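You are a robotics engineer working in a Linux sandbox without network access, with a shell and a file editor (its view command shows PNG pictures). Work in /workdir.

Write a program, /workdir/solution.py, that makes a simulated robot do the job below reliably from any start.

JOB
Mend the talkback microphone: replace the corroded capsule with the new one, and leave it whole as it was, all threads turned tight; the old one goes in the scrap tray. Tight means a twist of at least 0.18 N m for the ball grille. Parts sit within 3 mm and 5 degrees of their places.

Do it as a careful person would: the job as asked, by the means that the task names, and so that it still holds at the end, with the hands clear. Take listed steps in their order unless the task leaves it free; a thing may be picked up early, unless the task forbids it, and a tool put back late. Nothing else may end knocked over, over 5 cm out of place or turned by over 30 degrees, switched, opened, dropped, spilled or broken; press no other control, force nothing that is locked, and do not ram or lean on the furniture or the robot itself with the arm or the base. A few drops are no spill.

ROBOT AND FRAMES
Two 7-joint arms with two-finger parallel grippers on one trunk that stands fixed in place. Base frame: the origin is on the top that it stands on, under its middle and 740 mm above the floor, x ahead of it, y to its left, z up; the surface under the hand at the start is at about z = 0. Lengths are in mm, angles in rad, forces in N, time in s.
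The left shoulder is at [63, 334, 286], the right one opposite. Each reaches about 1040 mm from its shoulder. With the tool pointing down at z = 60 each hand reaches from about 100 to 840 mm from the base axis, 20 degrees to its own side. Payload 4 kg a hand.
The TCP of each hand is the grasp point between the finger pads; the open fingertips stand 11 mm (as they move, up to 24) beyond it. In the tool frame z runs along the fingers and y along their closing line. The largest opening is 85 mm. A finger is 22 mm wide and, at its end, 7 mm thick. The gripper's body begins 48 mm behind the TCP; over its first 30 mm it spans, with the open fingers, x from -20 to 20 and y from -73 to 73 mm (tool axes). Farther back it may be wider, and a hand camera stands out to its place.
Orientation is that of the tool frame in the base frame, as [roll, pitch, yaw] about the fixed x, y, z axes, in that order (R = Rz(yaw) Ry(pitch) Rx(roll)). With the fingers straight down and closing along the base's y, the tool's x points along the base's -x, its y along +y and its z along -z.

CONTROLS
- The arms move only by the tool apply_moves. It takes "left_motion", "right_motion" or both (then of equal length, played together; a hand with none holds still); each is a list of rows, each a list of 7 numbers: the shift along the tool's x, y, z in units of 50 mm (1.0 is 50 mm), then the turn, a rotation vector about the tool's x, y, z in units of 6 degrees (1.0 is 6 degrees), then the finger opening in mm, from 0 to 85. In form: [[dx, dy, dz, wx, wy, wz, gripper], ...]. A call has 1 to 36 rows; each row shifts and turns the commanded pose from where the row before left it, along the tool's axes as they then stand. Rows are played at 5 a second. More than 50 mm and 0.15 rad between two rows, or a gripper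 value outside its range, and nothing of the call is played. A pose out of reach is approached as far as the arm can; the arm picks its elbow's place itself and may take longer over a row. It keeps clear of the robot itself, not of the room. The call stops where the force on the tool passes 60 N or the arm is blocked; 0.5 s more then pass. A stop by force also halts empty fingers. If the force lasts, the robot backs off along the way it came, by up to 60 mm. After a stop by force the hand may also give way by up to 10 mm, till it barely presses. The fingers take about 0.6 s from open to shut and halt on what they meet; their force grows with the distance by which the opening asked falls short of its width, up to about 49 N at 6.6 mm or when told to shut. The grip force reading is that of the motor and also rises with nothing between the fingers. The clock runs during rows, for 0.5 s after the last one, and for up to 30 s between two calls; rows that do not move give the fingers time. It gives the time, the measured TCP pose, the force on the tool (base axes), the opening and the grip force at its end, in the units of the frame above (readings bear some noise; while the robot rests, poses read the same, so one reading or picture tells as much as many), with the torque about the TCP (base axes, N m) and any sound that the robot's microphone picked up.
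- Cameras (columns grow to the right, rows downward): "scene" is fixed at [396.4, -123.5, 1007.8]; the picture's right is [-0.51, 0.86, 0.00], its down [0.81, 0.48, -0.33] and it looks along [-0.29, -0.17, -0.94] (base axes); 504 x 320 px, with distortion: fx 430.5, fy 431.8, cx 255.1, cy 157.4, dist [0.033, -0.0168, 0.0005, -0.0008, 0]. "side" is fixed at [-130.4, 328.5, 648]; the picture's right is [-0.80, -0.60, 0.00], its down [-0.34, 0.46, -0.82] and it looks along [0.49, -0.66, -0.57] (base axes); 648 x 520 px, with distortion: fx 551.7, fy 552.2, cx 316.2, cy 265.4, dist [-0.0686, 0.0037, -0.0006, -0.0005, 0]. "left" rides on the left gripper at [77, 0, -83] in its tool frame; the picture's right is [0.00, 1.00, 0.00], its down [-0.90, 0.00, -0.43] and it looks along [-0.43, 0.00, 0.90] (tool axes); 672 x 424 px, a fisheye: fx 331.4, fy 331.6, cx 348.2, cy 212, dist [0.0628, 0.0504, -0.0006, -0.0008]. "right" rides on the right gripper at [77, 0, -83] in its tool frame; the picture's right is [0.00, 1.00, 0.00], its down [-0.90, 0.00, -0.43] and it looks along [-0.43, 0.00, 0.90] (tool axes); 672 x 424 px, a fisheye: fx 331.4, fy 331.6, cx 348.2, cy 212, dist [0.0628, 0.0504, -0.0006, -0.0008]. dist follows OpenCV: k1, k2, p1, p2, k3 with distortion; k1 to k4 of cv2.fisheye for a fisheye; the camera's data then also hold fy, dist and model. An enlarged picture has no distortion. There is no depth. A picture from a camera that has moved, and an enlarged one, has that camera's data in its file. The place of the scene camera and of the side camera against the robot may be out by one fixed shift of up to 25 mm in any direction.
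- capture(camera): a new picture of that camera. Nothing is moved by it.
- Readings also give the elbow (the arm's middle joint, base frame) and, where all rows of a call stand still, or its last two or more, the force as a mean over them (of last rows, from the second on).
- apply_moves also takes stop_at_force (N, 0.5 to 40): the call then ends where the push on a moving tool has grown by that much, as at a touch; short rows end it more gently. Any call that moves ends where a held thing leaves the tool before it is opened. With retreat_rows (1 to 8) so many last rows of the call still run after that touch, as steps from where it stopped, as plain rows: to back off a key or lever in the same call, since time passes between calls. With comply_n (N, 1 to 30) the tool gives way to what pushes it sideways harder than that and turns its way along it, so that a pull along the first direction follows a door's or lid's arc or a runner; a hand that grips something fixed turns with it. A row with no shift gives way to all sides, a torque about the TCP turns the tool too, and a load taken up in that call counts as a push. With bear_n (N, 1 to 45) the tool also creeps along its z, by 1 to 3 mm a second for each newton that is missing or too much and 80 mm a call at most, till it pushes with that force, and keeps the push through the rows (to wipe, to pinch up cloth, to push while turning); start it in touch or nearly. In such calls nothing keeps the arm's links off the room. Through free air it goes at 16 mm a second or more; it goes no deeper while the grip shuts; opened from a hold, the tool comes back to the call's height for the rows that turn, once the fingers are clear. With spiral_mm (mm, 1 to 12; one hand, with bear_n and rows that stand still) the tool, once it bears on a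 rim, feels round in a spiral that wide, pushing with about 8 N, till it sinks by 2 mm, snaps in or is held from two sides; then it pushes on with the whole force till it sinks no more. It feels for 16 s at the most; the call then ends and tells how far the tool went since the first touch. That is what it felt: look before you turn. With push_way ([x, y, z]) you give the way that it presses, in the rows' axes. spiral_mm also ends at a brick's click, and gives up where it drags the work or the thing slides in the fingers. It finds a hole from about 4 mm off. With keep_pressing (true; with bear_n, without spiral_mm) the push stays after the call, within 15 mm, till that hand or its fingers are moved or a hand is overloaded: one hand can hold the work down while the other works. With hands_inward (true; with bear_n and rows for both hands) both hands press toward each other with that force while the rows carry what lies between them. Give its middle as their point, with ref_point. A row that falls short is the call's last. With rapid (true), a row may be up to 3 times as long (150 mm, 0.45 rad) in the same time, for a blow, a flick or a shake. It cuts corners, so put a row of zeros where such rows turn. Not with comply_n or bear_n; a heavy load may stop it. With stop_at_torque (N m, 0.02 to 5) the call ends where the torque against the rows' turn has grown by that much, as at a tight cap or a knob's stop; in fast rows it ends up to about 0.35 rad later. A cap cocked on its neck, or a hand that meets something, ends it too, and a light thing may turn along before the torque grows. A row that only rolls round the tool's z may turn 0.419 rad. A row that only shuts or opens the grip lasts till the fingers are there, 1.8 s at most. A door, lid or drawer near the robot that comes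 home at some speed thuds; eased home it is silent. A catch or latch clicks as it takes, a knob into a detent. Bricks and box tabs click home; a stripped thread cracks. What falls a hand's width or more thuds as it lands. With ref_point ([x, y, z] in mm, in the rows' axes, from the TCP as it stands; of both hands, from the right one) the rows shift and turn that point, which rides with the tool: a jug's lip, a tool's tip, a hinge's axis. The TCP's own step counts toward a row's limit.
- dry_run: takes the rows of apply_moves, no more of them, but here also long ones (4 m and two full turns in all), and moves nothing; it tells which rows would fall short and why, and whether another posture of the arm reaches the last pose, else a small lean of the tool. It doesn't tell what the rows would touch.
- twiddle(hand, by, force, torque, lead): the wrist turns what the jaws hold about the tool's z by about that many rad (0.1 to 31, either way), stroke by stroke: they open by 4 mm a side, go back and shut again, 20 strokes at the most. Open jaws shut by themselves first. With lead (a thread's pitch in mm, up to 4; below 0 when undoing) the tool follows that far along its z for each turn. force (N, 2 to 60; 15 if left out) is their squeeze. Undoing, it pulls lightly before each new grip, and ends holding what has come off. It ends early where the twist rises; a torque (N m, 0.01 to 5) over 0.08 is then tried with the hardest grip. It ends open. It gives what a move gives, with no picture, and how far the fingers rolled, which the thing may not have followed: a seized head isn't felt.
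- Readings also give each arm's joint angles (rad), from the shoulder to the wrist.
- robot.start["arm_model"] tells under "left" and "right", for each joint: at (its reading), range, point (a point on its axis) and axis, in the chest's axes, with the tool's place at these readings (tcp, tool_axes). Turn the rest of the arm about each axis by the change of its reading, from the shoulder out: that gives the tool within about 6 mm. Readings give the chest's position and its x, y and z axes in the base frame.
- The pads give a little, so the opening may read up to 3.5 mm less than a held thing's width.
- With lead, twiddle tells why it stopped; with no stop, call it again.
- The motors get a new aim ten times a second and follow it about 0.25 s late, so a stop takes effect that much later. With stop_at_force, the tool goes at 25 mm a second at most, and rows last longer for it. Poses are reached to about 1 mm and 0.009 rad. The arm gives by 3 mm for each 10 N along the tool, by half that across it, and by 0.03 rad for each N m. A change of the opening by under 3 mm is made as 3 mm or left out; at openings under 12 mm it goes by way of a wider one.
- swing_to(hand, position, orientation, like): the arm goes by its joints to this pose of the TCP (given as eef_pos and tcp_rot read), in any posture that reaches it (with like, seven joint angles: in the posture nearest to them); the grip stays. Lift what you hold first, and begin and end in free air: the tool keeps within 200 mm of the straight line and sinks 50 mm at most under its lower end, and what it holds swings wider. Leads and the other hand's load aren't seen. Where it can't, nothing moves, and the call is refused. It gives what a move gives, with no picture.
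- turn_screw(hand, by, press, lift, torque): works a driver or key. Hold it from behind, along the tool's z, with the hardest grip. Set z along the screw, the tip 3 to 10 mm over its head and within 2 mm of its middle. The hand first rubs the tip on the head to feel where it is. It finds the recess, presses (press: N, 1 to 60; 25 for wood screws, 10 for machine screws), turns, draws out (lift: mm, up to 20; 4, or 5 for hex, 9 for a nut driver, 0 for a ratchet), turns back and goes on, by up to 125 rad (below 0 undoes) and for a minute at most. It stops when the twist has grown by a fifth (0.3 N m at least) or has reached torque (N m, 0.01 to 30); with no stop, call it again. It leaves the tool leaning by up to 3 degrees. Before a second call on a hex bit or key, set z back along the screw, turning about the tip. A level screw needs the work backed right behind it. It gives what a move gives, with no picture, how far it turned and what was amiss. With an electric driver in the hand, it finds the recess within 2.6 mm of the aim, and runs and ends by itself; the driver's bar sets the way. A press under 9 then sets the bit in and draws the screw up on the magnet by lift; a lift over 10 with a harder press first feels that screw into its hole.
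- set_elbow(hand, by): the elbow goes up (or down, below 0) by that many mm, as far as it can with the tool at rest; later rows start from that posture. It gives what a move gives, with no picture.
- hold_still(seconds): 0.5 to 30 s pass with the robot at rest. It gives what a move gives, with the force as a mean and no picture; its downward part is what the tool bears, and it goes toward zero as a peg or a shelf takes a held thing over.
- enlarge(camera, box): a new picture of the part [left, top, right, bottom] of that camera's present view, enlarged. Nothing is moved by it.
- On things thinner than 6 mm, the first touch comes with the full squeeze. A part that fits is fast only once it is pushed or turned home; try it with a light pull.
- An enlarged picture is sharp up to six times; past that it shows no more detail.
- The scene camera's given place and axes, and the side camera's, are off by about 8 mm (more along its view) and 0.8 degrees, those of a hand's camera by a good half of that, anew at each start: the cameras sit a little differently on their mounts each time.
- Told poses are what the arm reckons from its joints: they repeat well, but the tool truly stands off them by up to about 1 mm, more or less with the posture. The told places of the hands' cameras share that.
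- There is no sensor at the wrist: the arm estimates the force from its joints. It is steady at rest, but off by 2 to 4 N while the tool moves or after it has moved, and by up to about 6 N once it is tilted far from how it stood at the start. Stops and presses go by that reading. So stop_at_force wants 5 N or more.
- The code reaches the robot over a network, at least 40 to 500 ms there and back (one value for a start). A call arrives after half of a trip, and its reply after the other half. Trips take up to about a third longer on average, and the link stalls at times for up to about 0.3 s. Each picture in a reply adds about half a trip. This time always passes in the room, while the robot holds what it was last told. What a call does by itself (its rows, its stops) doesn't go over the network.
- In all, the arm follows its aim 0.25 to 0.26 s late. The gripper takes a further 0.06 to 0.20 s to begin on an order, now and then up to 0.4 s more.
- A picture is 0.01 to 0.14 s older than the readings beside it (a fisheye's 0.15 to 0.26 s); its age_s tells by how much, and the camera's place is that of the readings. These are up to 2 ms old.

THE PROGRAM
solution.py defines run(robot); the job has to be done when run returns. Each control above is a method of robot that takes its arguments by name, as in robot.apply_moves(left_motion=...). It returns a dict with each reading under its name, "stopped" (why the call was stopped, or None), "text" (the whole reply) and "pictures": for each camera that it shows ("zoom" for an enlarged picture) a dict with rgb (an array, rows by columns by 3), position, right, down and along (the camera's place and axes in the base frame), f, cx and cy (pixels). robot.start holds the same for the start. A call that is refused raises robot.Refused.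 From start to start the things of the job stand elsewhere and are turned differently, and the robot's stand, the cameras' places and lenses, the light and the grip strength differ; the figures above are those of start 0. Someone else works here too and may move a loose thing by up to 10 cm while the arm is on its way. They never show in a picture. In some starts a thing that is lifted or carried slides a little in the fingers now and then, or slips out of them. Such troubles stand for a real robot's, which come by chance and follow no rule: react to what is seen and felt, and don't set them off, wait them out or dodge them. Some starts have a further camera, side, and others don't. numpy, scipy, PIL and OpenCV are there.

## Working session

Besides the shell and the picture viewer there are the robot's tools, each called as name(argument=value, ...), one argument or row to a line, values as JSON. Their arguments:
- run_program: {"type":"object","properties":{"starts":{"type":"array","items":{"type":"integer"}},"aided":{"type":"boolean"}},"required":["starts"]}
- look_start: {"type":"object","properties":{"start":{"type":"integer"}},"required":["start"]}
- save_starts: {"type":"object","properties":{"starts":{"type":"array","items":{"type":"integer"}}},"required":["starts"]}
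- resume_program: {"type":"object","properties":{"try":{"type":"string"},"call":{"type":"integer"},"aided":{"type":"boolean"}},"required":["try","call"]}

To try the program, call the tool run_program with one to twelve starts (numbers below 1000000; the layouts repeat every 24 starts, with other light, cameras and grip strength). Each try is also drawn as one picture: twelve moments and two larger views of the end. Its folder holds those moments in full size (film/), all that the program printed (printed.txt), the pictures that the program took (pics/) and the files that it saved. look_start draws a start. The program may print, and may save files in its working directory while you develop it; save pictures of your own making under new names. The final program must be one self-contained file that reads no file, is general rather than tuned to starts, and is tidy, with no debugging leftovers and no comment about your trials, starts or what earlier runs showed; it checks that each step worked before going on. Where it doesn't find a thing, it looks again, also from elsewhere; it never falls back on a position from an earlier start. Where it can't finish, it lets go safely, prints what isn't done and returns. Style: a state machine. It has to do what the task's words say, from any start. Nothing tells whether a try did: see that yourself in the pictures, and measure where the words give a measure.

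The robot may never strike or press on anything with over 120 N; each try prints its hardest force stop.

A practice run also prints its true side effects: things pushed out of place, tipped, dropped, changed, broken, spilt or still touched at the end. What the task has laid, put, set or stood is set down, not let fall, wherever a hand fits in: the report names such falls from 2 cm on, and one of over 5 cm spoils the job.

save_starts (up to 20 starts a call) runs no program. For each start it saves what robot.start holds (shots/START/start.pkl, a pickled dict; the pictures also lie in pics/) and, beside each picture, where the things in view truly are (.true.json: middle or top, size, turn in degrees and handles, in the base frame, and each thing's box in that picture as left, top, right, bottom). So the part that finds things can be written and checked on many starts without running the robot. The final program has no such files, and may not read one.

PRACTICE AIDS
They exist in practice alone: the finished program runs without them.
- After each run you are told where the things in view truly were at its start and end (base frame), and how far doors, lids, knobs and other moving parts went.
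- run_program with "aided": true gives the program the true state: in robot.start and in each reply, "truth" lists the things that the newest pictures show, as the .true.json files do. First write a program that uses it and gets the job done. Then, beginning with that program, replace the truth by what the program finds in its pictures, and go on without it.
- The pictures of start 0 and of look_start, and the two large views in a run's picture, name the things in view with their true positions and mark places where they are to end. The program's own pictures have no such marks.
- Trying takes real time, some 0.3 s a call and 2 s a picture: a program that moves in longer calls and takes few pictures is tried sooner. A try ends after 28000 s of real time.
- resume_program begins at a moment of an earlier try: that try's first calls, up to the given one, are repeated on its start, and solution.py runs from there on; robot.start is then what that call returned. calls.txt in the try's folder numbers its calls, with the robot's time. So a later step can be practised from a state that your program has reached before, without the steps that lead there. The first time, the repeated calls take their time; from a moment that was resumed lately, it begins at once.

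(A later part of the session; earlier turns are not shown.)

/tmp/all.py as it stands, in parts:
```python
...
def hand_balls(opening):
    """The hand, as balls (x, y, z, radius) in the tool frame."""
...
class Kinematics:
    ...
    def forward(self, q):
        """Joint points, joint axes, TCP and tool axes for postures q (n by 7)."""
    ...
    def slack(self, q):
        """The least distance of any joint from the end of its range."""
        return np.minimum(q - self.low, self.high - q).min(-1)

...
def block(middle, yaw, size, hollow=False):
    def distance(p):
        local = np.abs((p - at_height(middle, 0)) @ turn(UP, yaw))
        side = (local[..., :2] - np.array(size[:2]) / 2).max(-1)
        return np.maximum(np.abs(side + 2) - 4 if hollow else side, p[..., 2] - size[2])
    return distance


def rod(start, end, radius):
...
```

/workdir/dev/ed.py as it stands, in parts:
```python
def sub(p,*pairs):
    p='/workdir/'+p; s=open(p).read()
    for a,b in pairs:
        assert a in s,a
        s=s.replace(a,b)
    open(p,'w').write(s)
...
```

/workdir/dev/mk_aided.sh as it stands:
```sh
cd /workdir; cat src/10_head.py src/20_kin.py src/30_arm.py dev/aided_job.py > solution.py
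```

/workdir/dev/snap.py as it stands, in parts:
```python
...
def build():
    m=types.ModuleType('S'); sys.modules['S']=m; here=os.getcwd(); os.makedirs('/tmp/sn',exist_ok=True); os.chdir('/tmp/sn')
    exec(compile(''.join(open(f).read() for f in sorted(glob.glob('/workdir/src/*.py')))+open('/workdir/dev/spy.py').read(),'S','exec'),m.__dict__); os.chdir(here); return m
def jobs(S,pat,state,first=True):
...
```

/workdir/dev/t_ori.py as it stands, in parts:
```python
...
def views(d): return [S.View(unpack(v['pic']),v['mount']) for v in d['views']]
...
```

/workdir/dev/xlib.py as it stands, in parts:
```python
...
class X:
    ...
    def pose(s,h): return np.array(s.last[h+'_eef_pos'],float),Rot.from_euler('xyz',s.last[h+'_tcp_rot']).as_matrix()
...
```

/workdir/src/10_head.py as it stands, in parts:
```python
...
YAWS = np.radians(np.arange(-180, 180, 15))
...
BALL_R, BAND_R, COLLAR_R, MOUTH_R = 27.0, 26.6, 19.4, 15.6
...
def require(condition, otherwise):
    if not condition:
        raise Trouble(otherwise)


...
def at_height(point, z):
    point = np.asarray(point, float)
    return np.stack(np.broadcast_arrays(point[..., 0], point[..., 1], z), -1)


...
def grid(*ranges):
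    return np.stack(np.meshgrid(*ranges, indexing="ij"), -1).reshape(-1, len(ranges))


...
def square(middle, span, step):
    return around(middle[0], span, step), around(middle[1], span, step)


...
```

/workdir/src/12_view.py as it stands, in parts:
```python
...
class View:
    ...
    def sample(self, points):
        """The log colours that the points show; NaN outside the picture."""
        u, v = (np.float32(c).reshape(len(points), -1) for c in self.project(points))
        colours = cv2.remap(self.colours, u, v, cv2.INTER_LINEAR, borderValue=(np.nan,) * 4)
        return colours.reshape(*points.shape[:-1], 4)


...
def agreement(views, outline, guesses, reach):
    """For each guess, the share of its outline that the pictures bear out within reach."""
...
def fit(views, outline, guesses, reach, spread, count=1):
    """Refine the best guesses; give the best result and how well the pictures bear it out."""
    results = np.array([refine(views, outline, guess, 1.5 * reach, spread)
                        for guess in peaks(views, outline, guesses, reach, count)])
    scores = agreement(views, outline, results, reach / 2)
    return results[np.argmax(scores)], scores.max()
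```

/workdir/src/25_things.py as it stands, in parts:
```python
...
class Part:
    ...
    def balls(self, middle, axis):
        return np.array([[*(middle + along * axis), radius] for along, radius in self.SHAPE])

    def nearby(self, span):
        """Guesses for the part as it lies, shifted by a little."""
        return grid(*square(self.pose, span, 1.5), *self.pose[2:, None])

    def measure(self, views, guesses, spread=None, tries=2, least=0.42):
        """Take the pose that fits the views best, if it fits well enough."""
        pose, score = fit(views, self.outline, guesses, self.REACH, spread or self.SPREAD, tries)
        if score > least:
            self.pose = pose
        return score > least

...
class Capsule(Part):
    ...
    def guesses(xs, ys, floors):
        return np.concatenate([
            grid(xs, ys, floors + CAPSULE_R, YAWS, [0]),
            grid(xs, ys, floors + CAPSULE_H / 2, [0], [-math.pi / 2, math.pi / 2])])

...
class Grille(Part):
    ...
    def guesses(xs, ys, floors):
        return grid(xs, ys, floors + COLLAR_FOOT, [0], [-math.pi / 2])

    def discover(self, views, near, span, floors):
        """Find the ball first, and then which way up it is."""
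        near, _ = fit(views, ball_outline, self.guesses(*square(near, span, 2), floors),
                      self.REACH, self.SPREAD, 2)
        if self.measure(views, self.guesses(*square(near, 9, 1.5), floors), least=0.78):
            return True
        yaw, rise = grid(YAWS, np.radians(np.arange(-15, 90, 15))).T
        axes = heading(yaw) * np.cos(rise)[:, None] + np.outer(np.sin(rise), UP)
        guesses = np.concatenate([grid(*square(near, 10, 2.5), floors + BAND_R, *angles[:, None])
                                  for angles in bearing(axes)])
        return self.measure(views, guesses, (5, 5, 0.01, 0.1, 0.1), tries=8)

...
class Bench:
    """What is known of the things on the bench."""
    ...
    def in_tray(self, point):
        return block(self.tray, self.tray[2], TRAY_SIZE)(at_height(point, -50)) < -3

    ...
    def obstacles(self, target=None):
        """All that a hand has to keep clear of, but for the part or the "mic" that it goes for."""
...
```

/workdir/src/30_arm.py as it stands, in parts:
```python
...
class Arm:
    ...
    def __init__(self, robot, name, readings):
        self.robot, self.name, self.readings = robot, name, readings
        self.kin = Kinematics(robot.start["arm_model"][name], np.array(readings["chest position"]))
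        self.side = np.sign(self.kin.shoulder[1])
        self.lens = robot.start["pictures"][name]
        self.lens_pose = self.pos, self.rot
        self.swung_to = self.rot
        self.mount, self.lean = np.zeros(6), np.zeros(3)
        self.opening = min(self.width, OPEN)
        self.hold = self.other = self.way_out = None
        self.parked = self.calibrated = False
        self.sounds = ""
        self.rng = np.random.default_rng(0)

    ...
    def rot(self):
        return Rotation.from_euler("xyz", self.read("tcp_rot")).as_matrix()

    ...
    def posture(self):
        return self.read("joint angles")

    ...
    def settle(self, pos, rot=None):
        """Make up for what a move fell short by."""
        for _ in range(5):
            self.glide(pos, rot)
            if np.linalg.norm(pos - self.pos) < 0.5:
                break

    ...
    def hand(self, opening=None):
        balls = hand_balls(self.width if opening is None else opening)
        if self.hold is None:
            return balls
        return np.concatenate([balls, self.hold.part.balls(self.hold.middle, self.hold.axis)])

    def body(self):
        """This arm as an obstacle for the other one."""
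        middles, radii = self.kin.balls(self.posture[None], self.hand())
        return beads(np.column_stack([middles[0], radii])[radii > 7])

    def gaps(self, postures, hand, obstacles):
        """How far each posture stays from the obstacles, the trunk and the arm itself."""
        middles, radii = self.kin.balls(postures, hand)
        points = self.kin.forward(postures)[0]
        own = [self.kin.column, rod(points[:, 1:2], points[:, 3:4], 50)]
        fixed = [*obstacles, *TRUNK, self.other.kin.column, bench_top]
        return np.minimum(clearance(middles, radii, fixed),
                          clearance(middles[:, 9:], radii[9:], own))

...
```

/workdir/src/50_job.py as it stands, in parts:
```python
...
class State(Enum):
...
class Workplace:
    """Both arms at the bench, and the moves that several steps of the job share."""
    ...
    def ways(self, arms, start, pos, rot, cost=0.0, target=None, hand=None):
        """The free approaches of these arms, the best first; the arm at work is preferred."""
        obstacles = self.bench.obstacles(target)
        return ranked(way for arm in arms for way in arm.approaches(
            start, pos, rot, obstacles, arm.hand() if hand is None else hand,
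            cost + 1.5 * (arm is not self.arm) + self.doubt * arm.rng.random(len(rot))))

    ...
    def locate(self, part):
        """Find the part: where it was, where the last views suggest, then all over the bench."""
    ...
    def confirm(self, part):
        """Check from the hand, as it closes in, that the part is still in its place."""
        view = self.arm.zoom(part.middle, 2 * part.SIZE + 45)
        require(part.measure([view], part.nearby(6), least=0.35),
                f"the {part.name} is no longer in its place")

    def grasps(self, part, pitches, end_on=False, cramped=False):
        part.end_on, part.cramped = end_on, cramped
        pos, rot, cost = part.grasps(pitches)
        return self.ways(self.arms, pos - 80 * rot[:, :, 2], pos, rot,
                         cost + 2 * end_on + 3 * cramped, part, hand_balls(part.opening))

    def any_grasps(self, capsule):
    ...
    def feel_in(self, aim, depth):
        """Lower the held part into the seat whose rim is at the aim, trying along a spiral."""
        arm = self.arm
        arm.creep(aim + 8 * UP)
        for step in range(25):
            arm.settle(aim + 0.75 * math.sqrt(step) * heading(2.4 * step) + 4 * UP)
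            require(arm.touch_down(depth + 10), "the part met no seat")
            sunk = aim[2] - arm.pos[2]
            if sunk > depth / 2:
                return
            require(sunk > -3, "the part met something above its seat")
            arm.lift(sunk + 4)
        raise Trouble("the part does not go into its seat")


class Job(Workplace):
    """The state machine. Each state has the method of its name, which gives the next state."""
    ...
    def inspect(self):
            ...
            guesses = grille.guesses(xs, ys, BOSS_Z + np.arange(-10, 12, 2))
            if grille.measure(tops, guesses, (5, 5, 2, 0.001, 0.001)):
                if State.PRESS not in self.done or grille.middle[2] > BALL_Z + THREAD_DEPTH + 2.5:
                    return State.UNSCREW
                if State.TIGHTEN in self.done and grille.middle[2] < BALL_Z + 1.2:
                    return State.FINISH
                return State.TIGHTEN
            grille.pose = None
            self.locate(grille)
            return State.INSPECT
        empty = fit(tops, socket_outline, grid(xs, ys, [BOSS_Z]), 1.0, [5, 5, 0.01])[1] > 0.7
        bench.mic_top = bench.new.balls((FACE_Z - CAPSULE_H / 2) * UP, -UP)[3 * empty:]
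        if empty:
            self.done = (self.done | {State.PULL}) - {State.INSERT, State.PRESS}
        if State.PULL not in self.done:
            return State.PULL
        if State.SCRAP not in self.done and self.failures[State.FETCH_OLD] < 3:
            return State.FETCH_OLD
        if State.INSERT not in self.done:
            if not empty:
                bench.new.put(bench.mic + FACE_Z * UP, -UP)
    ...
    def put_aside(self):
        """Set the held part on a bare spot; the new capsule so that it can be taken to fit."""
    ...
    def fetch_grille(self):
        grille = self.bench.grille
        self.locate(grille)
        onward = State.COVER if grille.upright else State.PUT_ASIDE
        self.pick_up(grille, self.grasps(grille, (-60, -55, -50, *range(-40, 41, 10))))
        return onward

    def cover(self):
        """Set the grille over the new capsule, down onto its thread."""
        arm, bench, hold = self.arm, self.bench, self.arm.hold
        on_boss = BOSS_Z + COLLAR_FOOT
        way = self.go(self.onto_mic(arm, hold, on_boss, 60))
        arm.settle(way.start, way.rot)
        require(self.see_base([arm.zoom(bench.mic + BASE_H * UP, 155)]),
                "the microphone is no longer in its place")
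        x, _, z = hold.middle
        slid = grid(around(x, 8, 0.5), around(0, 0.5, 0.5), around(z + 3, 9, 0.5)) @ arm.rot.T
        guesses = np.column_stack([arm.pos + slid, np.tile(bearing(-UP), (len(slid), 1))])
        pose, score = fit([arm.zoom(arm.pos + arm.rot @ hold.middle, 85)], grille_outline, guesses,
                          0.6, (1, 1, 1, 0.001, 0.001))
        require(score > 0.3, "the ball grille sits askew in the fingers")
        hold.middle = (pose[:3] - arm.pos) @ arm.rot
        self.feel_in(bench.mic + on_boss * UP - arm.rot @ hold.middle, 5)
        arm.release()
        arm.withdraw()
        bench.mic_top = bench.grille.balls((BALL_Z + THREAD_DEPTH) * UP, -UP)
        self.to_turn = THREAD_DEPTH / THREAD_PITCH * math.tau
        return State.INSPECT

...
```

```bash
cd /workdir && cp -r src dev/src_bak5 && cat dev/mk.sh dev/ed.py dev/c_fault.py dev/t_ori.py dev/t_aim2.py; cat dev/spy.py; ls runs | tail -8
```

```text
#!/bin/bash
# dev build: mk.sh [config file]
cd /workdir; python - "$1" <<'P'
import sys,glob
src=''.join(open(f).read() for f in sorted(glob.glob('src/*.py')))
spy=open('dev/spy.py').read().replace('#CONFIG#',open(sys.argv[1]).read() if sys.argv[1] else '')
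open('solution.py','w').write(src+spy); compile(src+spy,'s','exec')
P
def sub(p,*pairs):
    p='/workdir/'+p; s=open(p).read()
    for a,b in pairs:
        assert a in s,a
        s=s.replace(a,b)
    open(p,'w').write(s)
def cut(p,a,b,new):
    p='/workdir/'+p; s=open(p).read(); i=s.index(a); j=s.index(b,i) if b else len(s)
    open(p,'w').write(s[:i]+new+s[j:])
def drop(arm):
    say('FAULT drop', arm.pos); key = arm.name + '_motion'
    arm.robot.apply_moves(**{key: [[0] * 6 + [min(85, arm.width + 14)]] * 3})
    arm.call('apply_moves', **{key: [[0] * 6 + [0]] * 2})


def hook(job, state):
    if 'rng' not in G:
        G['rng'] = rng = np.random.default_rng(int(abs(job.arms[0].pos).sum() * 10))
        G['plan'] = {rng.choice(['SCRAP', 'INSERT', 'INSERT']), rng.choice(['PUT_ASIDE', 'COVER', 'COVER'])}
    if state.name in G['plan']:
        G['plan'].remove(state.name); arm, rng, b = job.arm, G['rng'], job.bench
        if state in (State.SCRAP, State.PUT_ASIDE):
            arm.glide(arm.pos + rng.uniform(0.2, 1.2) * at_height(b.tray - b.mic, 0) + [rng.uniform(0, 70), 0, 0])
        elif rng.random() < 0.5:
            job.go(job.onto_mic(arm, arm.hold, 150, 45 if state is State.INSERT else 75))
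            arm.glide(arm.pos + [*rng.uniform(-15, 15, 2), 0])
        elif state is State.COVER:
            arm.glide(arm.pos + 40 * UP, turn(heading(rng.uniform(0, 7)), 0.3) @ arm.rot)
        drop(arm)
CONFIG.update(hook=hook, cap=1700)
import sys,pickle,os,math,time; sys.path.insert(0,'/workdir/dev')
from data import *
S=lib('1','2')
def dataset():
    if os.path.exists('/tmp/ori.pkl'): return pickle.load(open('/tmp/ori.pkl','rb'))
    D=[]
    for f in sorted(glob.glob('/workdir/runs/0[23]*/seen.pkl')):
      if f.split('/')[-2][:3] in('020','022','023','024','026'): continue
      last=None; ups=0
      for v in stream(f):
        if not(v['kind']=='enlarge' and v['by']=='study' and v['state'] in('FETCH_GRILLE','INSPECT')): continue
        t=v['truth'].get('ball grille')
        if not t or not 0<t['centre'][2]<50: continue
        p=unpack(v['pic']); w=S.View.__new__(S.View); w.picture=p; w.axes=np.array([p['right'],p['down'],p['along']]); w.eye=np.array(p['position'])
        u,y=w.project(np.array(t['centre'],float)); H,W=p['rgb'].shape[:2]
        if not(.2<u/W<.8 and .2<y/H<.8): last=None; continue
        if last and v['id']-last['id']==2:
            if t['tilt']>20 or (ups:=ups+1)<2: D.append(dict(run=f.split('/')[-2],t=t,views=[last,v]))
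            last=None
        else: last=v
    pickle.dump(D,open('/tmp/ori.pkl','wb')); return D
D=dataset()
def views(d): return [S.View(unpack(v['pic']),v['mount']) for v in d['views']]
if __name__=='__main__':
    from collections import Counter
    print(Counter(d['t']['tilt']//15*15 for d in D)); ims=[];L=[];up=[];t0=time.time()
    for i,d in enumerate(D):
        W=views(d); g=S.Bench().grille; c=np.array(d['t']['centre'],float); sc=[]
        F=S.fit
        def spy(*a,**k): r=F(*a,**k); sc.append(r[1]); return r
        S.fit=spy; ok=g.discover(W,c+[2,-2,0],8,np.array([4.] if 29.5<c[2]<33 else [0.,14.])); S.fit=F
        tilt=math.degrees(math.acos(-g.axis[2])) if ok else -1
        if d['t']['tilt']<20 and 0<=tilt<1: up.append(round(float(sc[-1]),2)); continue
        bad=abs(tilt-d['t']['tilt'])>20
        if bad or sc[-1]<.56: print(i,d['run'][-2:],d['t']['tilt'],round(tilt),f'{sc[-1]:.2f}','BAD'*bad,end=' | ')
        if bad:
            for w in W: ims.append(draw(S,w,g.outline,g.pose) if ok else np.ascontiguousarray(w.picture['rgb'][...,::-1])); L.append(f"{i} t{d['t']['tilt']} got {tilt:.0f} {sc[-1]:.2f}")
    print('\nupright',sorted(up),(time.time()-t0)/len(D))
    if ims: mont(ims[:18],'v/a.png',6,230,L)
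import sys,re; sys.path.insert(0,'/workdir/dev')
from data import *
S=lib('1','2'); D=pickle.load(open('/tmp/aim.pkl','rb')); R=[]
for d in D:
    vb,vg=d['V']; pos,rot=vg['pos'],vg['rot']; prior=d['hold'][1]
    place,sc=S.fit([S.View(unpack(vb['pic']),vb['mount'])],S.base_outline,S.grid(*S.square(d['mic'],12,2)),2.,5); mic=np.append(place+d['lean'],0)
    x,_,z=prior; slid=S.grid(S.around(x,8,.5),S.around(0,.5,.5),S.around(z+3,9,.5))@rot.T
    g=np.column_stack([pos+slid,np.tile(S.bearing(-S.UP),(len(slid),1))]); w=S.View(unpack(vg['pic']),vg['mount'])
    pose,s2=S.fit([w],S.grille_outline,g,.6,(1,1,1,.001,.001))
    F=np.array([S.unit(S.at_height(rot[:,0],0)),S.unit(S.at_height(rot[:,1],0)),S.UP])
    need=S.at_height(mic,159.3)-d['T'][-1]   # the offset of the ball from the TCP that would have hit
    print(d['run'][1:3],d['run'][-2:],len(d['T']),f'pitch {np.degrees(np.arcsin(rot[2,0])):3.0f} {s2:.2f}','fit',F@(pose[:3]-pos-need),'prior',F@(rot@prior-need),'mic',F@S.at_height(d['mic']-mic,0))
    R.append([*(F@(pose[:3]-pos-need)),*(F@(rot@prior-need))])
print(np.median(R,0),np.std(R,0))


# ================================================================ development only: logging
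import pickle, sys, time, traceback
np.set_printoptions(precision=2, suppress=True, linewidth=250)
CONFIG = dict(resume=None, faults=[], stop=None, hook=None)
#CONFIG#
LOG = open('log.txt', 'w'); SEEN = open('seen.pkl', 'wb'); SNAP = open('snaps.pkl', 'wb')
G = dict(t=0.0, n=0, state='', truth={}, job=None, pics=0, trail=[])


def say(*a):
    print(f"{G['t']:7.1f} #{G['n']}", *a, file=LOG, flush=True)


def pack(p):
    return dict(p, rgb=cv2.imencode('.png', p['rgb'])[1].tobytes())


def unpack(p):
    return dict(p, rgb=cv2.imdecode(np.frombuffer(p['rgb'], np.uint8), 1))


class Spy:
    def __init__(self, robot):
        self.real, self.start, self.Refused = robot, robot.start, robot.Refused
        self.note(robot.start)

    def note(self, r):
        for t in r.get('truth') or []:
            if 'centre' not in t or t['name'].endswith('plug'): continue
            old = G['truth'].get(t['name']); G['truth'][t['name']] = t
            if not old or np.abs(np.subtract(old['centre'], t['centre'])).max() > .9 or abs(old.get('tilt', 0) - t.get('tilt', 0)) > 1 or abs(old.get('yaw', 0) - t.get('yaw', 0)) > 1:
                if any(k in t['name'] for k in ('capsule', 'grille', 'micro', 'tray')):
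                    say('      truth', t['name'], t['centre'], t.get('yaw'), t.get('tilt'))

    def __getattr__(self, name):
        def call(**k):
            job = G['job']; G['n'] += 1
            if G['n'] > CONFIG.get('cap', 1000): raise Halt
            r = getattr(self.real, name)(**k); G['t'] = r.get('time_s', G['t'])
            hand = k.get('hand') or k.get('camera') or ('left' if 'left_motion' in k else 'right' if 'right_motion' in k else None)
            if name in ('apply_moves', 'swing_to'):
                rows = np.array(k.get(hand + '_motion', np.zeros((1, 7))))
                what = 'swing' if name == 'swing_to' else f"rows{len(rows)} {rows[:, :3].sum(0) * 50} {np.radians(rows[:, 5].sum() * 6):.2f} g{rows[-1, 6]:.0f}"
                say(' ', hand[0], what, '->', np.array(r[hand + '_eef_pos']), 'F', np.array(r.get(hand + '_mean force', r[hand + '_ft_force'])), 'Tz', r[hand + '_torque'][2], 'w', r[hand + '_gripper_width'],
                    *(['q', np.array(r[hand + '_joint angles']), 'like', np.abs(np.subtract(r[hand + '_joint angles'], k['like'])).max().round(2)] if name == 'swing_to' else ['q7', r[hand + '_joint angles'][6], 'el', round(r[hand + '_elbow'][2])]), r['stopped'] or '', r.get('heard') or '')
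            self.note(r)
            if name in ('capture', 'enlarge') and hand in HANDS:
                p = r['pictures'].get('zoom') or r['pictures'][hand]; arm = job.arms[HANDS.index(hand)]; G['pics'] += 1; p['id'] = G['pics']
                pickle.dump(dict(id=G['pics'], n=G['n'], state=G['state'], by=sys._getframe(3).f_code.co_name, kind=name, hand=hand, pic=pack(p), pos=arm.pos, rot=arm.rot, mount=arm.mount, truth=dict(G['truth'])), SEEN); SEEN.flush()
            return r
        return call


def logged_fit(views, outline, guesses, reach, spread, count=1, _fit=fit):
    t = time.process_time(); p, s = _fit(views, outline, guesses, reach, spread, count)
    say('    fit', sys._getframe(1).f_code.co_name, outline.__qualname__.split('.')[0], [v.picture.get('id') for v in views], p, f'score {s:.2f} cpu {time.process_time() - t:.1f}')
    return p, s


fit = logged_fit


def logged_go(self, ways, opening=None, alone=True, _go=Workplace.go):
    say('   go', sys._getframe(1).f_code.co_name, len(ways), [(w.arm.name[0], round(float(w.score), 1)) for w in ways[:3]])
    return _go(self, ways, opening, alone)


Workplace.go = logged_go
ARM_FIELDS = 'swung_to mount lean opening way_out parked calibrated sounds lens_pose'.split()


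def snapshot(job):
    b = job.bench; parts = [b.grille, b.old, b.new]
    return dict(n=G['n'], state=G['state'], readings={k: v for k, v in job.arm.readings.items() if k != 'pictures'}, arm=job.arm.name,
                arms=[{**{f: getattr(a, f) for f in ARM_FIELDS}, 'lens': pack(a.lens), 'hold': a.hold and (parts.index(a.hold.part), a.hold.middle, a.hold.axis, a.hold.opening)} for a in job.arms],
                bench={f: getattr(b, f) for f in ('mic', 'tray', 'leaflet', 'mic_top')}, poses=[p.pose for p in parts], views=[(pack(v.picture), v.eye, v.axes) for v in b.views],
                to_turn=job.to_turn, done=[s.name for s in job.done], failed=job.failed and job.failed.name, truth=G['truth'], pics=G['pics'])


def restore(robot, snap):
    robot.start = dict(snap['readings'], pictures={h: unpack(a['lens']) for h, a in zip(HANDS, snap['arms'])})
    job = Job(robot); b = job.bench; parts = [b.grille, b.old, b.new]
    for a, s in zip(job.arms, snap['arms']):
        for f in ARM_FIELDS: setattr(a, f, s.get(f, a.rot))
        a.hold = s['hold'] and Hold(parts[s['hold'][0]], *(*s['hold'][1:], parts[s['hold'][0]].opening)[:3])
    job.arm = job.arms[HANDS.index(snap['arm'])]; b.__dict__.update(snap['bench'])
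    for p, pose in zip(parts, snap['poses']): p.pose = pose
    for p, eye, axes in snap['views']:
        v = View(unpack(p), np.zeros(6)); v.eye, v.axes = eye, axes; b.views.append(v)
    job.to_turn = snap.get('to_turn', 0); job.done = {State[s] for s in snap['done']}; job.failed = snap['failed'] and State[snap['failed']]
    G.update(n=snap['n'], truth=snap['truth'], pics=snap['pics'], t=snap['readings']['time_s'])
    return job


class Halt(BaseException):
    pass


def wrap(state):
    method = getattr(Job, state.name.lower())

    def logged(self):
        if G.get('jump'): return State[G.pop('jump')]
        G['state'] = state.name; G['trail'].append(state.name.lower()); pickle.dump(snapshot(self), SNAP); SNAP.flush(); say('STATE', state.name, 'mic', self.bench.mic)
        if CONFIG['stop'] and CONFIG['stop'](self, state): raise Halt
        try:
            if CONFIG['hook']:
                out = CONFIG['hook'](self, state)
                if out: return out
            return method(self)
        except Trouble as e:
            say('TROUBLE', e); G['trail'][-1] += '!'; raise
    setattr(Job, state.name.lower(), logged)


for _state in State: wrap(_state)


def run(robot):
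    robot = Spy(robot)
    if CONFIG['resume']:
        folder, n = CONFIG['resume']; f = open(f'/workdir/runs/{folder}/snaps.pkl', 'rb')
        while (snap := pickle.load(f))['n'] != n: pass
        job = restore(robot, snap); G['jump'] = snap['state']
    else:
        job = Job(robot)
    G['job'] = job
    try:
        job.run()
    except Halt:
        pass
    except Exception:
        say(traceback.format_exc()); print(traceback.format_exc()[-600:])
    say('END'); print(' '.join(s for s in G['trail'] if s != 'inspect'))
028_start74
028_start76
028_start77
028_start80
028_start82
028_start92
028_start93
029_start71
```

```bash
cd /workdir && ls -la /tmp/ori.pkl /tmp/aim.pkl; cat dev/snap.py dev/data.py; grep -n "STATE\|TROUBLE\|go " runs/028_start82/log.txt | sed -n '/#6[0-9][0-9]/,$p' | cut -c1-150 | head -50
```

```text
-rw-r--r-- 1 agent agent  39368768 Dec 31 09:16 /tmp/aim.pkl
-rw-r--r-- 1 agent agent 161180944 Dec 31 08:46 /tmp/ori.pkl
import sys,types,glob,pickle,os; sys.path.insert(0,'/workdir/dev')
from data import *
def build():
    m=types.ModuleType('S'); sys.modules['S']=m; here=os.getcwd(); os.makedirs('/tmp/sn',exist_ok=True); os.chdir('/tmp/sn')
    exec(compile(''.join(open(f).read() for f in sorted(glob.glob('/workdir/src/*.py')))+open('/workdir/dev/spy.py').read(),'S','exec'),m.__dict__); os.chdir(here); return m
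def jobs(S,pat,state,first=True):
    for f in sorted(glob.glob('/workdir/runs/'+pat+'/snaps.pkl')):
        model=None
        for s in stream(f):
            model=model or s['readings'].get('arm_model')
            if s['state']==state:
                s['readings'].setdefault('arm_model',model)
                yield f.split('/')[-2],s,S.restore(types.SimpleNamespace(Refused=Exception),s)
                if first: break
import pickle,glob,sys,cv2,numpy as np
sys.path.insert(0,'/workdir'); from mont import mont
np.set_printoptions(precision=2,suppress=True,linewidth=200)
def runs(pat='runs/01[47]*'):
    for f in sorted(glob.glob('/workdir/'+pat+'/views.pkl')):
        yield f.split('/')[-2], pickle.load(open(f,'rb'))
def tagged(tags,pat='runs/01[47]*'):
    for n,V in runs(pat):
        for i,v in enumerate(V):
            if v['tag'] in tags: yield f"{n.split('start')[1]}:{i}",v
def bgr(v): return np.ascontiguousarray(v['pic']['rgb'][...,::-1])
def lib(*parts):
    import types; m=types.ModuleType('S'); sys.modules['S']=m
    exec(compile(''.join(open(f).read() for p in parts for f in sorted(glob.glob(f'/workdir/src/{p}*'))),'S','exec'),m.__dict__); return m
def draw(S,view,outline,p,col=(0,255,0),im=None):
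    im=np.ascontiguousarray(view.picture['rgb'][...,::-1]) if im is None else im
    P=S.trace(view,outline,np.array(p,float)[None])[0][0]; u,w=view.project(P)
    for a,b in zip(u,w):
        if abs(a)<3000 and abs(b)<3000: cv2.circle(im,(int(a*16),int(b*16)),24,col,-1,cv2.LINE_AA,4)
    return im
def stream(f):
    f=open(f,'rb')
    while True:
        try: yield pickle.load(f)
        except EOFError: return
def unpack(p): return dict(p,rgb=cv2.imdecode(np.frombuffer(p['rgb'],np.uint8),1))
def seen(pat,test=lambda v:True):
    for f in sorted(glob.glob('/workdir/runs/'+pat+'/seen.pkl')):
        for v in stream(f):
            if test(v): v['run']=f.split('/')[-2]; v['pic']=unpack(v['pic']); yield v
610: 1043.9 #600 STATE FETCH_GRILLE mic [204.7 199.4   0. ]
611: 1043.9 #600    go lookouts 2642 [('r', 1.4), ('r', 1.4), ('r', 1.4)]
618: 1050.5 #606    go lookouts 2625 [('r', 0.3), ('r', 0.3), ('r', 0.4)]
626: 1065.2 #612    go pick_up 1697 [('r', 27.2), ('r', 27.2), ('r', 27.3)]
638: 1089.0 #623 STATE PUT_ASIDE mic [204.7 199.4   0. ]
639: 1089.0 #623    go put_aside 515 [('r', 9.6), ('r', 9.8), ('r', 10.1)]
657: 1109.8 #632 STATE INSPECT mic [204.7 199.4   0. ]
658: 1109.8 #632    go over_mic 874 [('r', 1.5), ('r', 1.6), ('r', 1.8)]
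672: 1132.2 #653 STATE FETCH_GRILLE mic [204.59 199.59   0.  ]
673: 1132.2 #653    go lookouts 2918 [('r', 1.5), ('r', 1.5), ('r', 1.5)]
679: 1139.5 #658    go lookouts 2931 [('r', 0.3), ('r', 0.3), ('r', 0.4)]
687: 1154.8 #664    go pick_up 1398 [('r', 18.5), ('r', 18.6), ('r', 18.6)]
702: 1190.5 #678 STATE PUT_ASIDE mic [204.59 199.59   0.  ]
703: 1190.5 #678    go put_aside 362 [('r', 11.5), ('r', 11.5), ('r', 11.5)]
718: 1211.7 #685 STATE INSPECT mic [204.59 199.59   0.  ]
719: 1211.7 #685    go over_mic 874 [('r', 1.5), ('r', 1.7), ('r', 1.7)]
730: 1230.4 #703 STATE FETCH_GRILLE mic [204.43 199.47   0.  ]
731: 1230.4 #703    go lookouts 2371 [('r', 2.2), ('r', 2.2), ('r', 2.2)]
738: 1240.3 #709    go lookouts 2228 [('r', 0.6), ('r', 0.7), ('r', 0.7)]
746: 1256.1 #715    go pick_up 1003 [('l', 13.5), ('l', 13.7), ('l', 13.9)]
747: 1256.1 #715    go park 568 [('r', 1.9), ('r', 1.9), ('r', 1.9)]
767: 1311.1 #735 STATE PUT_ASIDE mic [204.43 199.47   0.  ]
768: 1311.1 #735    go put_aside 439 [('l', 11.1), ('l', 11.1), ('l', 11.3)]
769: 1311.1 #735 TROUBLE no free way leads there
770: 1311.1 #735 STATE RECOVER mic [204.43 199.47   0.  ]
773: 1347.4 #738 STATE PUT_ASIDE mic [204.43 199.47   0.  ]
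774: 1347.4 #738    go put_aside 441 [('l', 11.4), ('l', 11.5), ('l', 11.5)]
775: 1347.4 #738 TROUBLE no free way leads there
776: 1347.4 #738 STATE RECOVER mic [204.43 199.47   0.  ]
777: 1380.2 #740 STATE PUT_ASIDE mic [204.43 199.47   0.  ]
778: 1380.2 #740    go put_aside 432 [('l', 12.0), ('l', 12.2), ('l', 12.4)]
779: 1380.2 #740 TROUBLE no free way leads there
780: 1380.2 #740 STATE RECOVER mic [204.43 199.47   0.  ]
781: 1409.8 #742 STATE PUT_ASIDE mic [204.43 199.47   0.  ]
782: 1409.8 #742    go put_aside 445 [('l', 11.3), ('l', 11.6), ('l', 11.7)]
783: 1409.8 #742 TROUBLE no free way leads there
784: 1409.8 #742 STATE RECOVER mic [204.43 199.47   0.  ]
785: 1438.9 #744 STATE PUT_ASIDE mic [204.43 199.47   0.  ]
786: 1438.9 #744    go put_aside 447 [('l', 11.6), ('l', 11.9), ('l', 12.0)]
787: 1438.9 #744 TROUBLE no free way leads there
788: 1438.9 #744 STATE RECOVER mic [204.43 199.47   0.  ]
789: 1469.6 #746 STATE PUT_ASIDE mic [204.43 199.47   0.  ]
790: 1469.6 #746    go put_aside 433 [('l', 11.7), ('l', 12.0), ('l', 12.1)]
791: 1469.6 #746 TROUBLE no free way leads there
792: 1469.6 #746 STATE GIVE_UP mic [204.43 199.47   0.  ]
800: 1508.2 #750 STATE FINISH mic [204.43 199.47   0.  ]
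801: 1508.2 #750    go park 568 [('l', 2.1), ('l', 2.2), ('l', 2.2)]
```

```bash
cd /workdir && sed -n 746,766p runs/028_start82/log.txt | cut -c1-210; cat > dev/t_82.py <<'E'
from snap import *
S=build()
for name,s,job in jobs(S,'028_start82','PUT_ASIDE',first=False):
    if s['n']!=735: continue
    arm=job.arm; print(arm.pos,arm.posture,arm.hold.middle,arm.hold.axis)
    def go(self,ways,opening=None,alone=True):
        obst=[*self.bench.obstacles(),arm.other.body()]; hand=arm.hand()
        for w in ways[:10]+ways[50::60]:
            ends=np.array([arm.posture,w.posture]); print(f'{w.score:.1f}',w.pos,w.posture,arm.gaps(ends,hand,obst))
        q=arm.posture[None]; m,r=arm.kin.balls(q,hand); pts=arm.kin.forward(q)[0]
        for i,o in enumerate([*obst,*S.TRUNK,arm.other.kin.column,S.bench_top]): print(i,(o(m)-r).min().round(1),(o(m)-r).argmin(),end=' | ')
        print('own',[(o(m[:,9:])-r[9:]).min().round(1) for o in [arm.kin.column,S.rod(pts[:,1:2],pts[:,3:4],50)]], arm.kin.slack(q), arm.kin.low, arm.kin.high)
        raise SystemExit
    S.Workplace.go=go; S.Job.put_aside(job)
E
python dev/t_82.py
```

```text
 1256.1 #715    go pick_up 1003 [('l', 13.5), ('l', 13.7), ('l', 13.9)]
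 1256.1 #715    go park 568 [('r', 1.9), ('r', 1.9), ('r', 1.9)]
 1269.4 #716   r swing -> [ 334.  -353.9  335.2] F [-0.5  1.8 -1. ] Tz -0.07 w 84.8 q [ 1.31 -0.28  1.19  1.84  0.18  1.44  1.42] like 0.02  
 1272.4 #717   r swing -> [ 130.5 -680.1  430.4] F [1.5 0.3 1. ] Tz -0.1 w 84.8 q [ 0.68 -0.23  1.8   1.38  0.22  1.7   1.42] like 0.09  
 1273.6 #718   l rows2 [0. 0. 0.] 0.00 g75 -> [130.1 680.9 430.1] F [ 0.72 -4.21  1.88] Tz -0.01 w 75.2 q7 0.613 el 704  
 1277.4 #719   l swing -> [140.6 543.1 734.6] F [-1.5  0.1  2.4] Tz -0.13 w 75.2 q [-1.21 -0.52  0.23  1.16 -0.31  1.57  0.65] like 0.39  
 1283.3 #721   l swing -> [398.4 506.2 834.9] F [-1.2 -3.3  2.6] Tz 0.39 w 75.2 q [-0.19 -0.28  0.34  0.97 -0.23  1.21 -0.21] like 0.01  
 1286.5 #722   l swing -> [522.7 120.5 930.5] F [ 1.5 -2.3  2.3] Tz 0.29 w 75.2 q [ 0.71 -0.04  0.35  0.79 -0.17  0.85 -1.05] like 0.14  
 1290.0 #723   l swing -> [ 128.4 -253.  1020.5] F [ 0.2 -4.9 -1. ] Tz 0.22 w 75.2 q [ 1.82  0.18  0.48  0.59  0.03  0.5  -1.95] like 0.11  
 1293.7 #724   l swing -> [-486.7   10.  1078.8] F [ 2.3 -5.5  1.1] Tz -0.65 w 75.2 q [ 2.92  0.41  0.7   0.42  0.07  0.14 -2.79] like 0.03  
 1298.7 #725   l swing -> [ -16.5 -226.7   79.2] F [-1.4 -2.8  0.9] Tz 0.2 w 75.2 q [ 2.44  1.18  0.96  1.21 -0.24  1.21 -2.01] like 0.01  
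 1300.2 #726   l swing -> [  55.9 -191.9   78.9] F [-1.1 -0.5  1.1] Tz -0.03 w 75.2 q [ 2.35  1.36  1.1   1.07 -0.26  1.49 -2.  ] like 0.02  
 1301.1 #727   l swing -> [  55.4 -198.5   81. ] F [-0.1 -0.6  2.7] Tz 0.06 w 75.2 q [ 2.34  1.35  1.08  1.05 -0.24  1.49 -2.03] like 0.01  
 1302.1 #729     fit measure grille_outline [163] [ 119.87 -178.82   26.6     0.52   -0.  ] score 0.70 cpu 0.0
 1303.1 #730   l rows1 [0.27 0.05 0.28] 0.00 g75 -> [  57.  -198.1   81. ] F [-0.3 -0.8  2.8] Tz 0.13 w 75.2 q7 -2.025 el 374  
 1306.8 #731   l rows16 [-0.39 -0.08 79.34] 0.00 g75 -> [ 116.4 -180.2   29.9] F [-2.1 -1.3  3.3] Tz 0.19 w 75.2 q7 -2.0 el 356  
 1307.9 #733     fit measure grille_outline [164] [ 120.07 -178.66   26.6     0.52   -0.  ] score 0.54 cpu 0.0
 1309.4 #734   l rows2 [0. 0. 0.] 0.00 g0 -> [ 116.1 -180.4   30.4] F [-2.01 -1.28  3.36] Tz 0.17 w 52.8 q7 -2.0 el 356  
 1309.4 #734       truth ball grille [121.0, -178.0, 26.0] -61.0 90
 1311.1 #735   l rows6 [  0.32  -0.15 -80.36] 0.00 g0 -> [  56.1 -197.6   81.8] F [-1.2 -0.7  1.3] Tz 0.0 w 52.8 q7 -2.032 el 376  
 1311.1 #735       truth ball grille [61.0, -196.0, 78.0] -61.0 90
[  56.1 -197.6   81.8] [ 2.34  1.34  1.07  1.06 -0.22  1.48 -2.03] [-0.18 -0.    5.74] [0.64 0.   0.77]
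11.1 [ 220.   -123.83   32.88] [ 1.46  1.13  0.38  0.83 -0.09  1.89  0.4 ] [12.29 47.17]
11.1 [ 260.   -123.83   32.88] [ 1.39  1.16  0.38  0.75 -0.06  1.91  0.46] [12.29 64.6 ]
11.3 [ 220.   -123.83   32.88] [1.33 1.12 0.   0.82 0.16 1.89 0.24] [12.29 50.31]
11.4 [ 298.09 -123.31   32.88] [ 1.66  1.12  0.78  1.03 -0.11  1.58  1.03] [12.29 30.91]
11.4 [ 260.   -123.83   32.88] [1.27 1.15 0.   0.74 0.2  1.92 0.3 ] [12.29 64.6 ]
11.4 [ 220.   -123.83   32.88] [ 1.57  1.18  0.76  0.84 -0.35  1.92  0.57] [12.29 38.34]
11.5 [ 298.09 -123.31   32.88] [1.51 1.05 0.4  1.02 0.17 1.59 0.83] [12.29 32.92]
11.5 [ 260.   -123.83   32.88] [ 1.49  1.21  0.75  0.76 -0.32  1.94  0.61] [12.29 64.6 ]
11.7 [ 221.91 -123.31   32.88] [ 1.17  1.13 -0.    0.77 -0.08  1.93 -0.13] [12.29 49.78]
11.7 [ 256.17 -120.     32.88] [ 1.53  0.68 -0.06  1.83 -2.15 -0.94 -2.32] [12.29 50.14]
12.8 [ 298.09 -123.31   32.88] [ 1.35  1.03 -0.    1.01 -2.69 -1.65 -2.49] [12.29 32.54]
13.7 [ 176.69 -121.91   32.88] [ 1.25  1.02 -0.83  1.41  1.05  1.72  0.34] [12.29 11.88]
14.6 [ 298.09 -123.31   32.88] [-1.99 -1.06  2.75  1.02  0.73  1.73  0.52] [12.29 32.92]
15.4 [ 278.09 -103.31   32.88] [ 1.05  1.11 -0.78  1.12 -2.2  -1.85 -2.87] [12.29 20.24]
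15.9 [ 316.17 -140.     32.88] [ 1.4   0.72 -0.07  1.75 -2.12 -0.9  -2.21] [12.29 51.7 ]
16.4 [ 163.31 -141.91   32.88] [ 1.12  1.01 -0.    1.05 -0.37  1.68 -0.52] [12.29 64.6 ]
17.2 [ 143.83 -120.     32.88] [-2.64 -0.98  2.29  1.55  0.05  1.13 -1.21] [12.29 53.51]
0 201.6 52 | 1 234.3 0 | 2 136.7 0 | 3 142.7 0 | 4 195.8 0 | 5 190.9 37 | 6 90.7 28 | 7 36.3 51 | 8 119.6 49 | 9 92.5 35 | 10 118.4 36 | 11 27.9 3 | 12 12.3 41 | 13 50.3 51 | own [np.float64(425.9), np.float64(206.4)] [0.56] [-3.05 -2.2  -3.05  0.03 -3.05 -2.04 -3.05] [3.05 2.2  3.05 2.53 3.05 2.04 3.05]
```

```bash
cd /workdir && cat > dev/e1.py <<'E'
from ed import *
sub('src/30_arm.py',
("""        self.lens = robot.start""","""        self.behind_other = block((-480, -560 * self.side), 0, (1000, 1000, 2000))
        self.lens = robot.start"""),
("self.other.kin.column, bench_top]","self.other.kin.column, self.behind_other, bench_top]"))
sub('src/50_job.py',
("""        for step in range(25):
            arm.settle(aim + 0.75 * math""","""        for step in range(50):
            arm.settle(aim + 0.5 * math"""),
("""        hold.middle = (pose[:3] - arm.pos) @ arm.rot
""","""        seen = (pose[:3] - arm.pos) @ arm.rot
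        if np.linalg.norm(seen - hold.middle) > 2.5:  # it has slid in the fingers
            hold.middle = seen
"""),
("""        return self.ways(self.arms, pos - 80 * rot[:, :, 2], pos, rot,
                         cost + 2 * end_on + 3 * cramped, part, hand_balls(part.opening))
""","""        hand = np.vstack([hand_balls(part.opening), hand_balls(part.width)])
        return self.ways(self.arms, pos - 80 * rot[:, :, 2], pos, rot,
                         cost + 2 * end_on + 3 * cramped, part, hand)
"""),
("""        require(part.measure([view], part.nearby(6), least=0.35),
                f""","""        require(part.measure([view], part.nearby(6), least=0.35)
                or agreement([view], part.outline, part.pose[None], part.REACH)[0] > 0.2,
                f"""),
("""            self.locate(grille)
            return State.INSPECT
""","""            self.locate(grille)
            return State.INSPECT
        if bench.in_tray(grille.middle):
            return State.FETCH_GRILLE
"""),
("State.COVER if grille.upright else State.PUT_ASIDE","State.COVER if grille.upright and State.PRESS in self.done else State.PUT_ASIDE"))
E
cd dev && python e1.py && cd .. && cat > dev/t_gape.py <<'E'
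from t_ori import *
import math
R=[]
for i,d in enumerate(D):
    W=views(d); c=np.array(d['t']['centre'],float); g=S.Bench().grille
    near,_=S.fit(W,S.ball_outline,g.guesses(*S.square(c+[2,-2,0],8,2),np.array([4.] if 29.5<c[2]<33 else [0.,14.])),3.,g.SPREAD,2)
    P=S.at_height(S.grid(*S.square(near,6,1.5)),near[2]+25)
    v=[(float(np.nanmean(w.sample(P)[:,1])),float(np.median(w.colours[...,1]))) for w in W]
    R.append((d['t']['tilt'],round(np.mean([a-b for a,b in v]),2),round(np.mean([a for a,b in v]),2),d['run'][-2:],i))
R.sort()
up=[r for r in R if r[0]<100]; print(len(up),'rel',np.percentile([r[1] for r in up],[0,5,50,100]),'abs',np.percentile([r[2] for r in up],[0,5,50,100]))
print([tuple(map(lambda x:x if isinstance(x,str) else float(x),r)) for r in R if r[0]>=100])
print([(r[0],r[3],r[4]) for r in R if 3<r[0]<70])
E
cd dev; timeout 500 python t_gape.py
```

```text
82 rel [-0.19 -0.06  0.12  0.33] abs [4.58 4.73 4.97 5.26]
[(123.0, -0.06, 4.77, '82', 114.0), (123.0, -0.03, 4.78, '82', 115.0), (123.0, 0.07, 4.63, '92', 119.0), (123.0, 0.12, 4.97, '77', 50.0), (123.0, 0.12, 4.98, '77', 49.0), (123.0, 0.21, 5.02, '93', 131.0), (123.0, 0.24, 5.12, '93', 132.0), (123.0, 0.25, 4.93, '76', 44.0), (123.0, 0.28, 4.84, '92', 118.0), (123.0, 0.31, 5.11, '93', 133.0), (123.0, 0.33, 5.1, '93', 130.0), (123.0, 0.33, 5.11, '76', 45.0), (123.0, 0.34, 5.05, '76', 46.0), (123.0, 0.39, 5.09, '76', 47.0), (124.0, 0.19, 4.97, '71', 38.0), (124.0, 0.21, 4.98, '71', 39.0), (147.0, -1.6, 3.21, '79', 66.0), (147.0, -1.56, 3.29, '79', 67.0), (147.0, -1.48, 3.4, '74', 92.0), (147.0, -1.41, 3.4, '74', 93.0), (147.0, -1.31, 3.62, '77', 106.0), (147.0, -1.29, 3.54, '80', 72.0), (147.0, -1.29, 3.55, '77', 107.0), (147.0, -1.29, 3.58, '77', 56.0), (147.0, -1.17, 3.54, '68', 27.0), (147.0,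 -1.1, 3.74, '80', 71.0), (147.0, -1.02, 3.66, '68', 25.0), (147.0, -0.98, 3.73, '68', 24.0), (147.0, -0.97, 3.75, '68', 26.0), (147.0, -0.93, 3.92, '93', 136.0), (147.0, -0.92, 3.91, '79', 65.0), (147.0, -0.9, 3.83, '68', 85.0), (147.0, -0.9, 3.98, '77', 57.0), (147.0, -0.86, 3.81, '93', 123.0), (147.0, -0.83, 3.87, '68', 84.0), (147.0, -0.66, 3.9, '76', 103.0), (147.0, -0.66, 4.07, '68', 23.0), (147.0, -0.59, 4.4, '77', 105.0), (147.0, -0.06, 4.66, '93', 124.0), (154.0, -1.76, 3.06, '80', 112.0), (154.0, -1.72, 3.07, '80', 111.0), (167.0, -2.18, 2.75, '74', 100.0), (167.0, -2.16, 2.69, '74', 95.0), (167.0, -2.16, 2.74, '74', 96.0), (167.0, -2.09, 2.77, '74', 99.0), (167.0, -2.01, 2.87, '79', 68.0), (167.0, -1.84, 2.92, '71', 87.0), (167.0, -1.82, 3.15, '74', 98.0), (167.0, -1.8, 2.93, '71', 88.0), (167.0, -1.78, 3.05, '82', 75.0), (167.0, -1.61, 3.19, '82', 76.0), (167.0, -1.56, 3.26, '77', 60.0), (167.0, -1.54, 3.28, '77', 59.0), (167.0, -1.23, 3.64, '74', 97.0), (167.0, -1.11, 3.77, '77', 58.0), (180.0, -2.16, 2.78, '82', 77.0), (180.0, -2.04, 2.91, '82', 78.0), (180.0, -1.84, 3.05, '82', 116.0)]
[]
```

```bash
cd /workdir/dev && cat > e2.py <<'E'
from ed import *
sub('src/25_things.py',
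('''        """Find the ball first, and then which way up it is."""''','''        """Find the ball first, and then which way up it is; an upturned one has a dark crown."""'''),
("""        if self.measure(views, self.guesses(*square(near, 9, 1.5), floors), least=0.78):
            return True
        yaw, rise = grid(YAWS, np.radians(np.arange(-15, 90, 15))).T
""","""        crown = at_height(grid(*square(near, 6, 1.5)), near[2] + BAND_R)
        shade = np.mean([view.sample(crown)[:, 1] - np.median(view.colours[..., 1])
                         for view in views])
        upturned, upright = shade < -0.45, self.guesses(*square(near, 9, 1.5), floors)
        if not upturned and self.measure(views, upright, least=0.78):
            return True
        yaw, rise = grid(YAWS, np.radians(np.arange(45 if upturned else -15, 90, 15))).T
"""))
E
python e2.py && cd .. && (timeout 570 python dev/t_ori.py > /tmp/ori.out 2>&1; cat /tmp/ori.out)
```

```text
Counter({90: 41, 0: 38, 135: 23, 120: 16, 165: 14, 180: 3, 75: 3, 150: 2})
44 76 123 122 0.50  | 46 76 123 121 0.55  | 47 76 123 122 0.50  | 58 77 167 165 0.52  | 71 80 147 153 0.54  | 85 68 147 148 0.55  | 92 74 147 146 0.55  | 103 76 147 148 0.50  | 105 77 147 156 0.56  | 123 93 147 152 0.53  | 124 93 147 147 0.52  | 
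upright [0.88, 0.88, 0.88, 0.89, 0.9, 0.91, 0.92, 0.92, 0.93, 0.93, 0.93, 0.93, 0.93, 0.94, 0.94, 0.94, 0.94, 0.95, 0.95, 0.95, 0.95, 0.95, 0.96, 0.96, 0.96, 0.96, 0.97, 0.97, 0.97, 0.97, 0.97, 0.97, 0.97, 0.97, 0.98, 0.98, 0.98, 0.98] 3.3910560658999853
```

```bash
cd /workdir && cat src/*.py > solution.py && python -c "import solution" && awk 'length>100' solution.py | wc -l
```

```text
0
```

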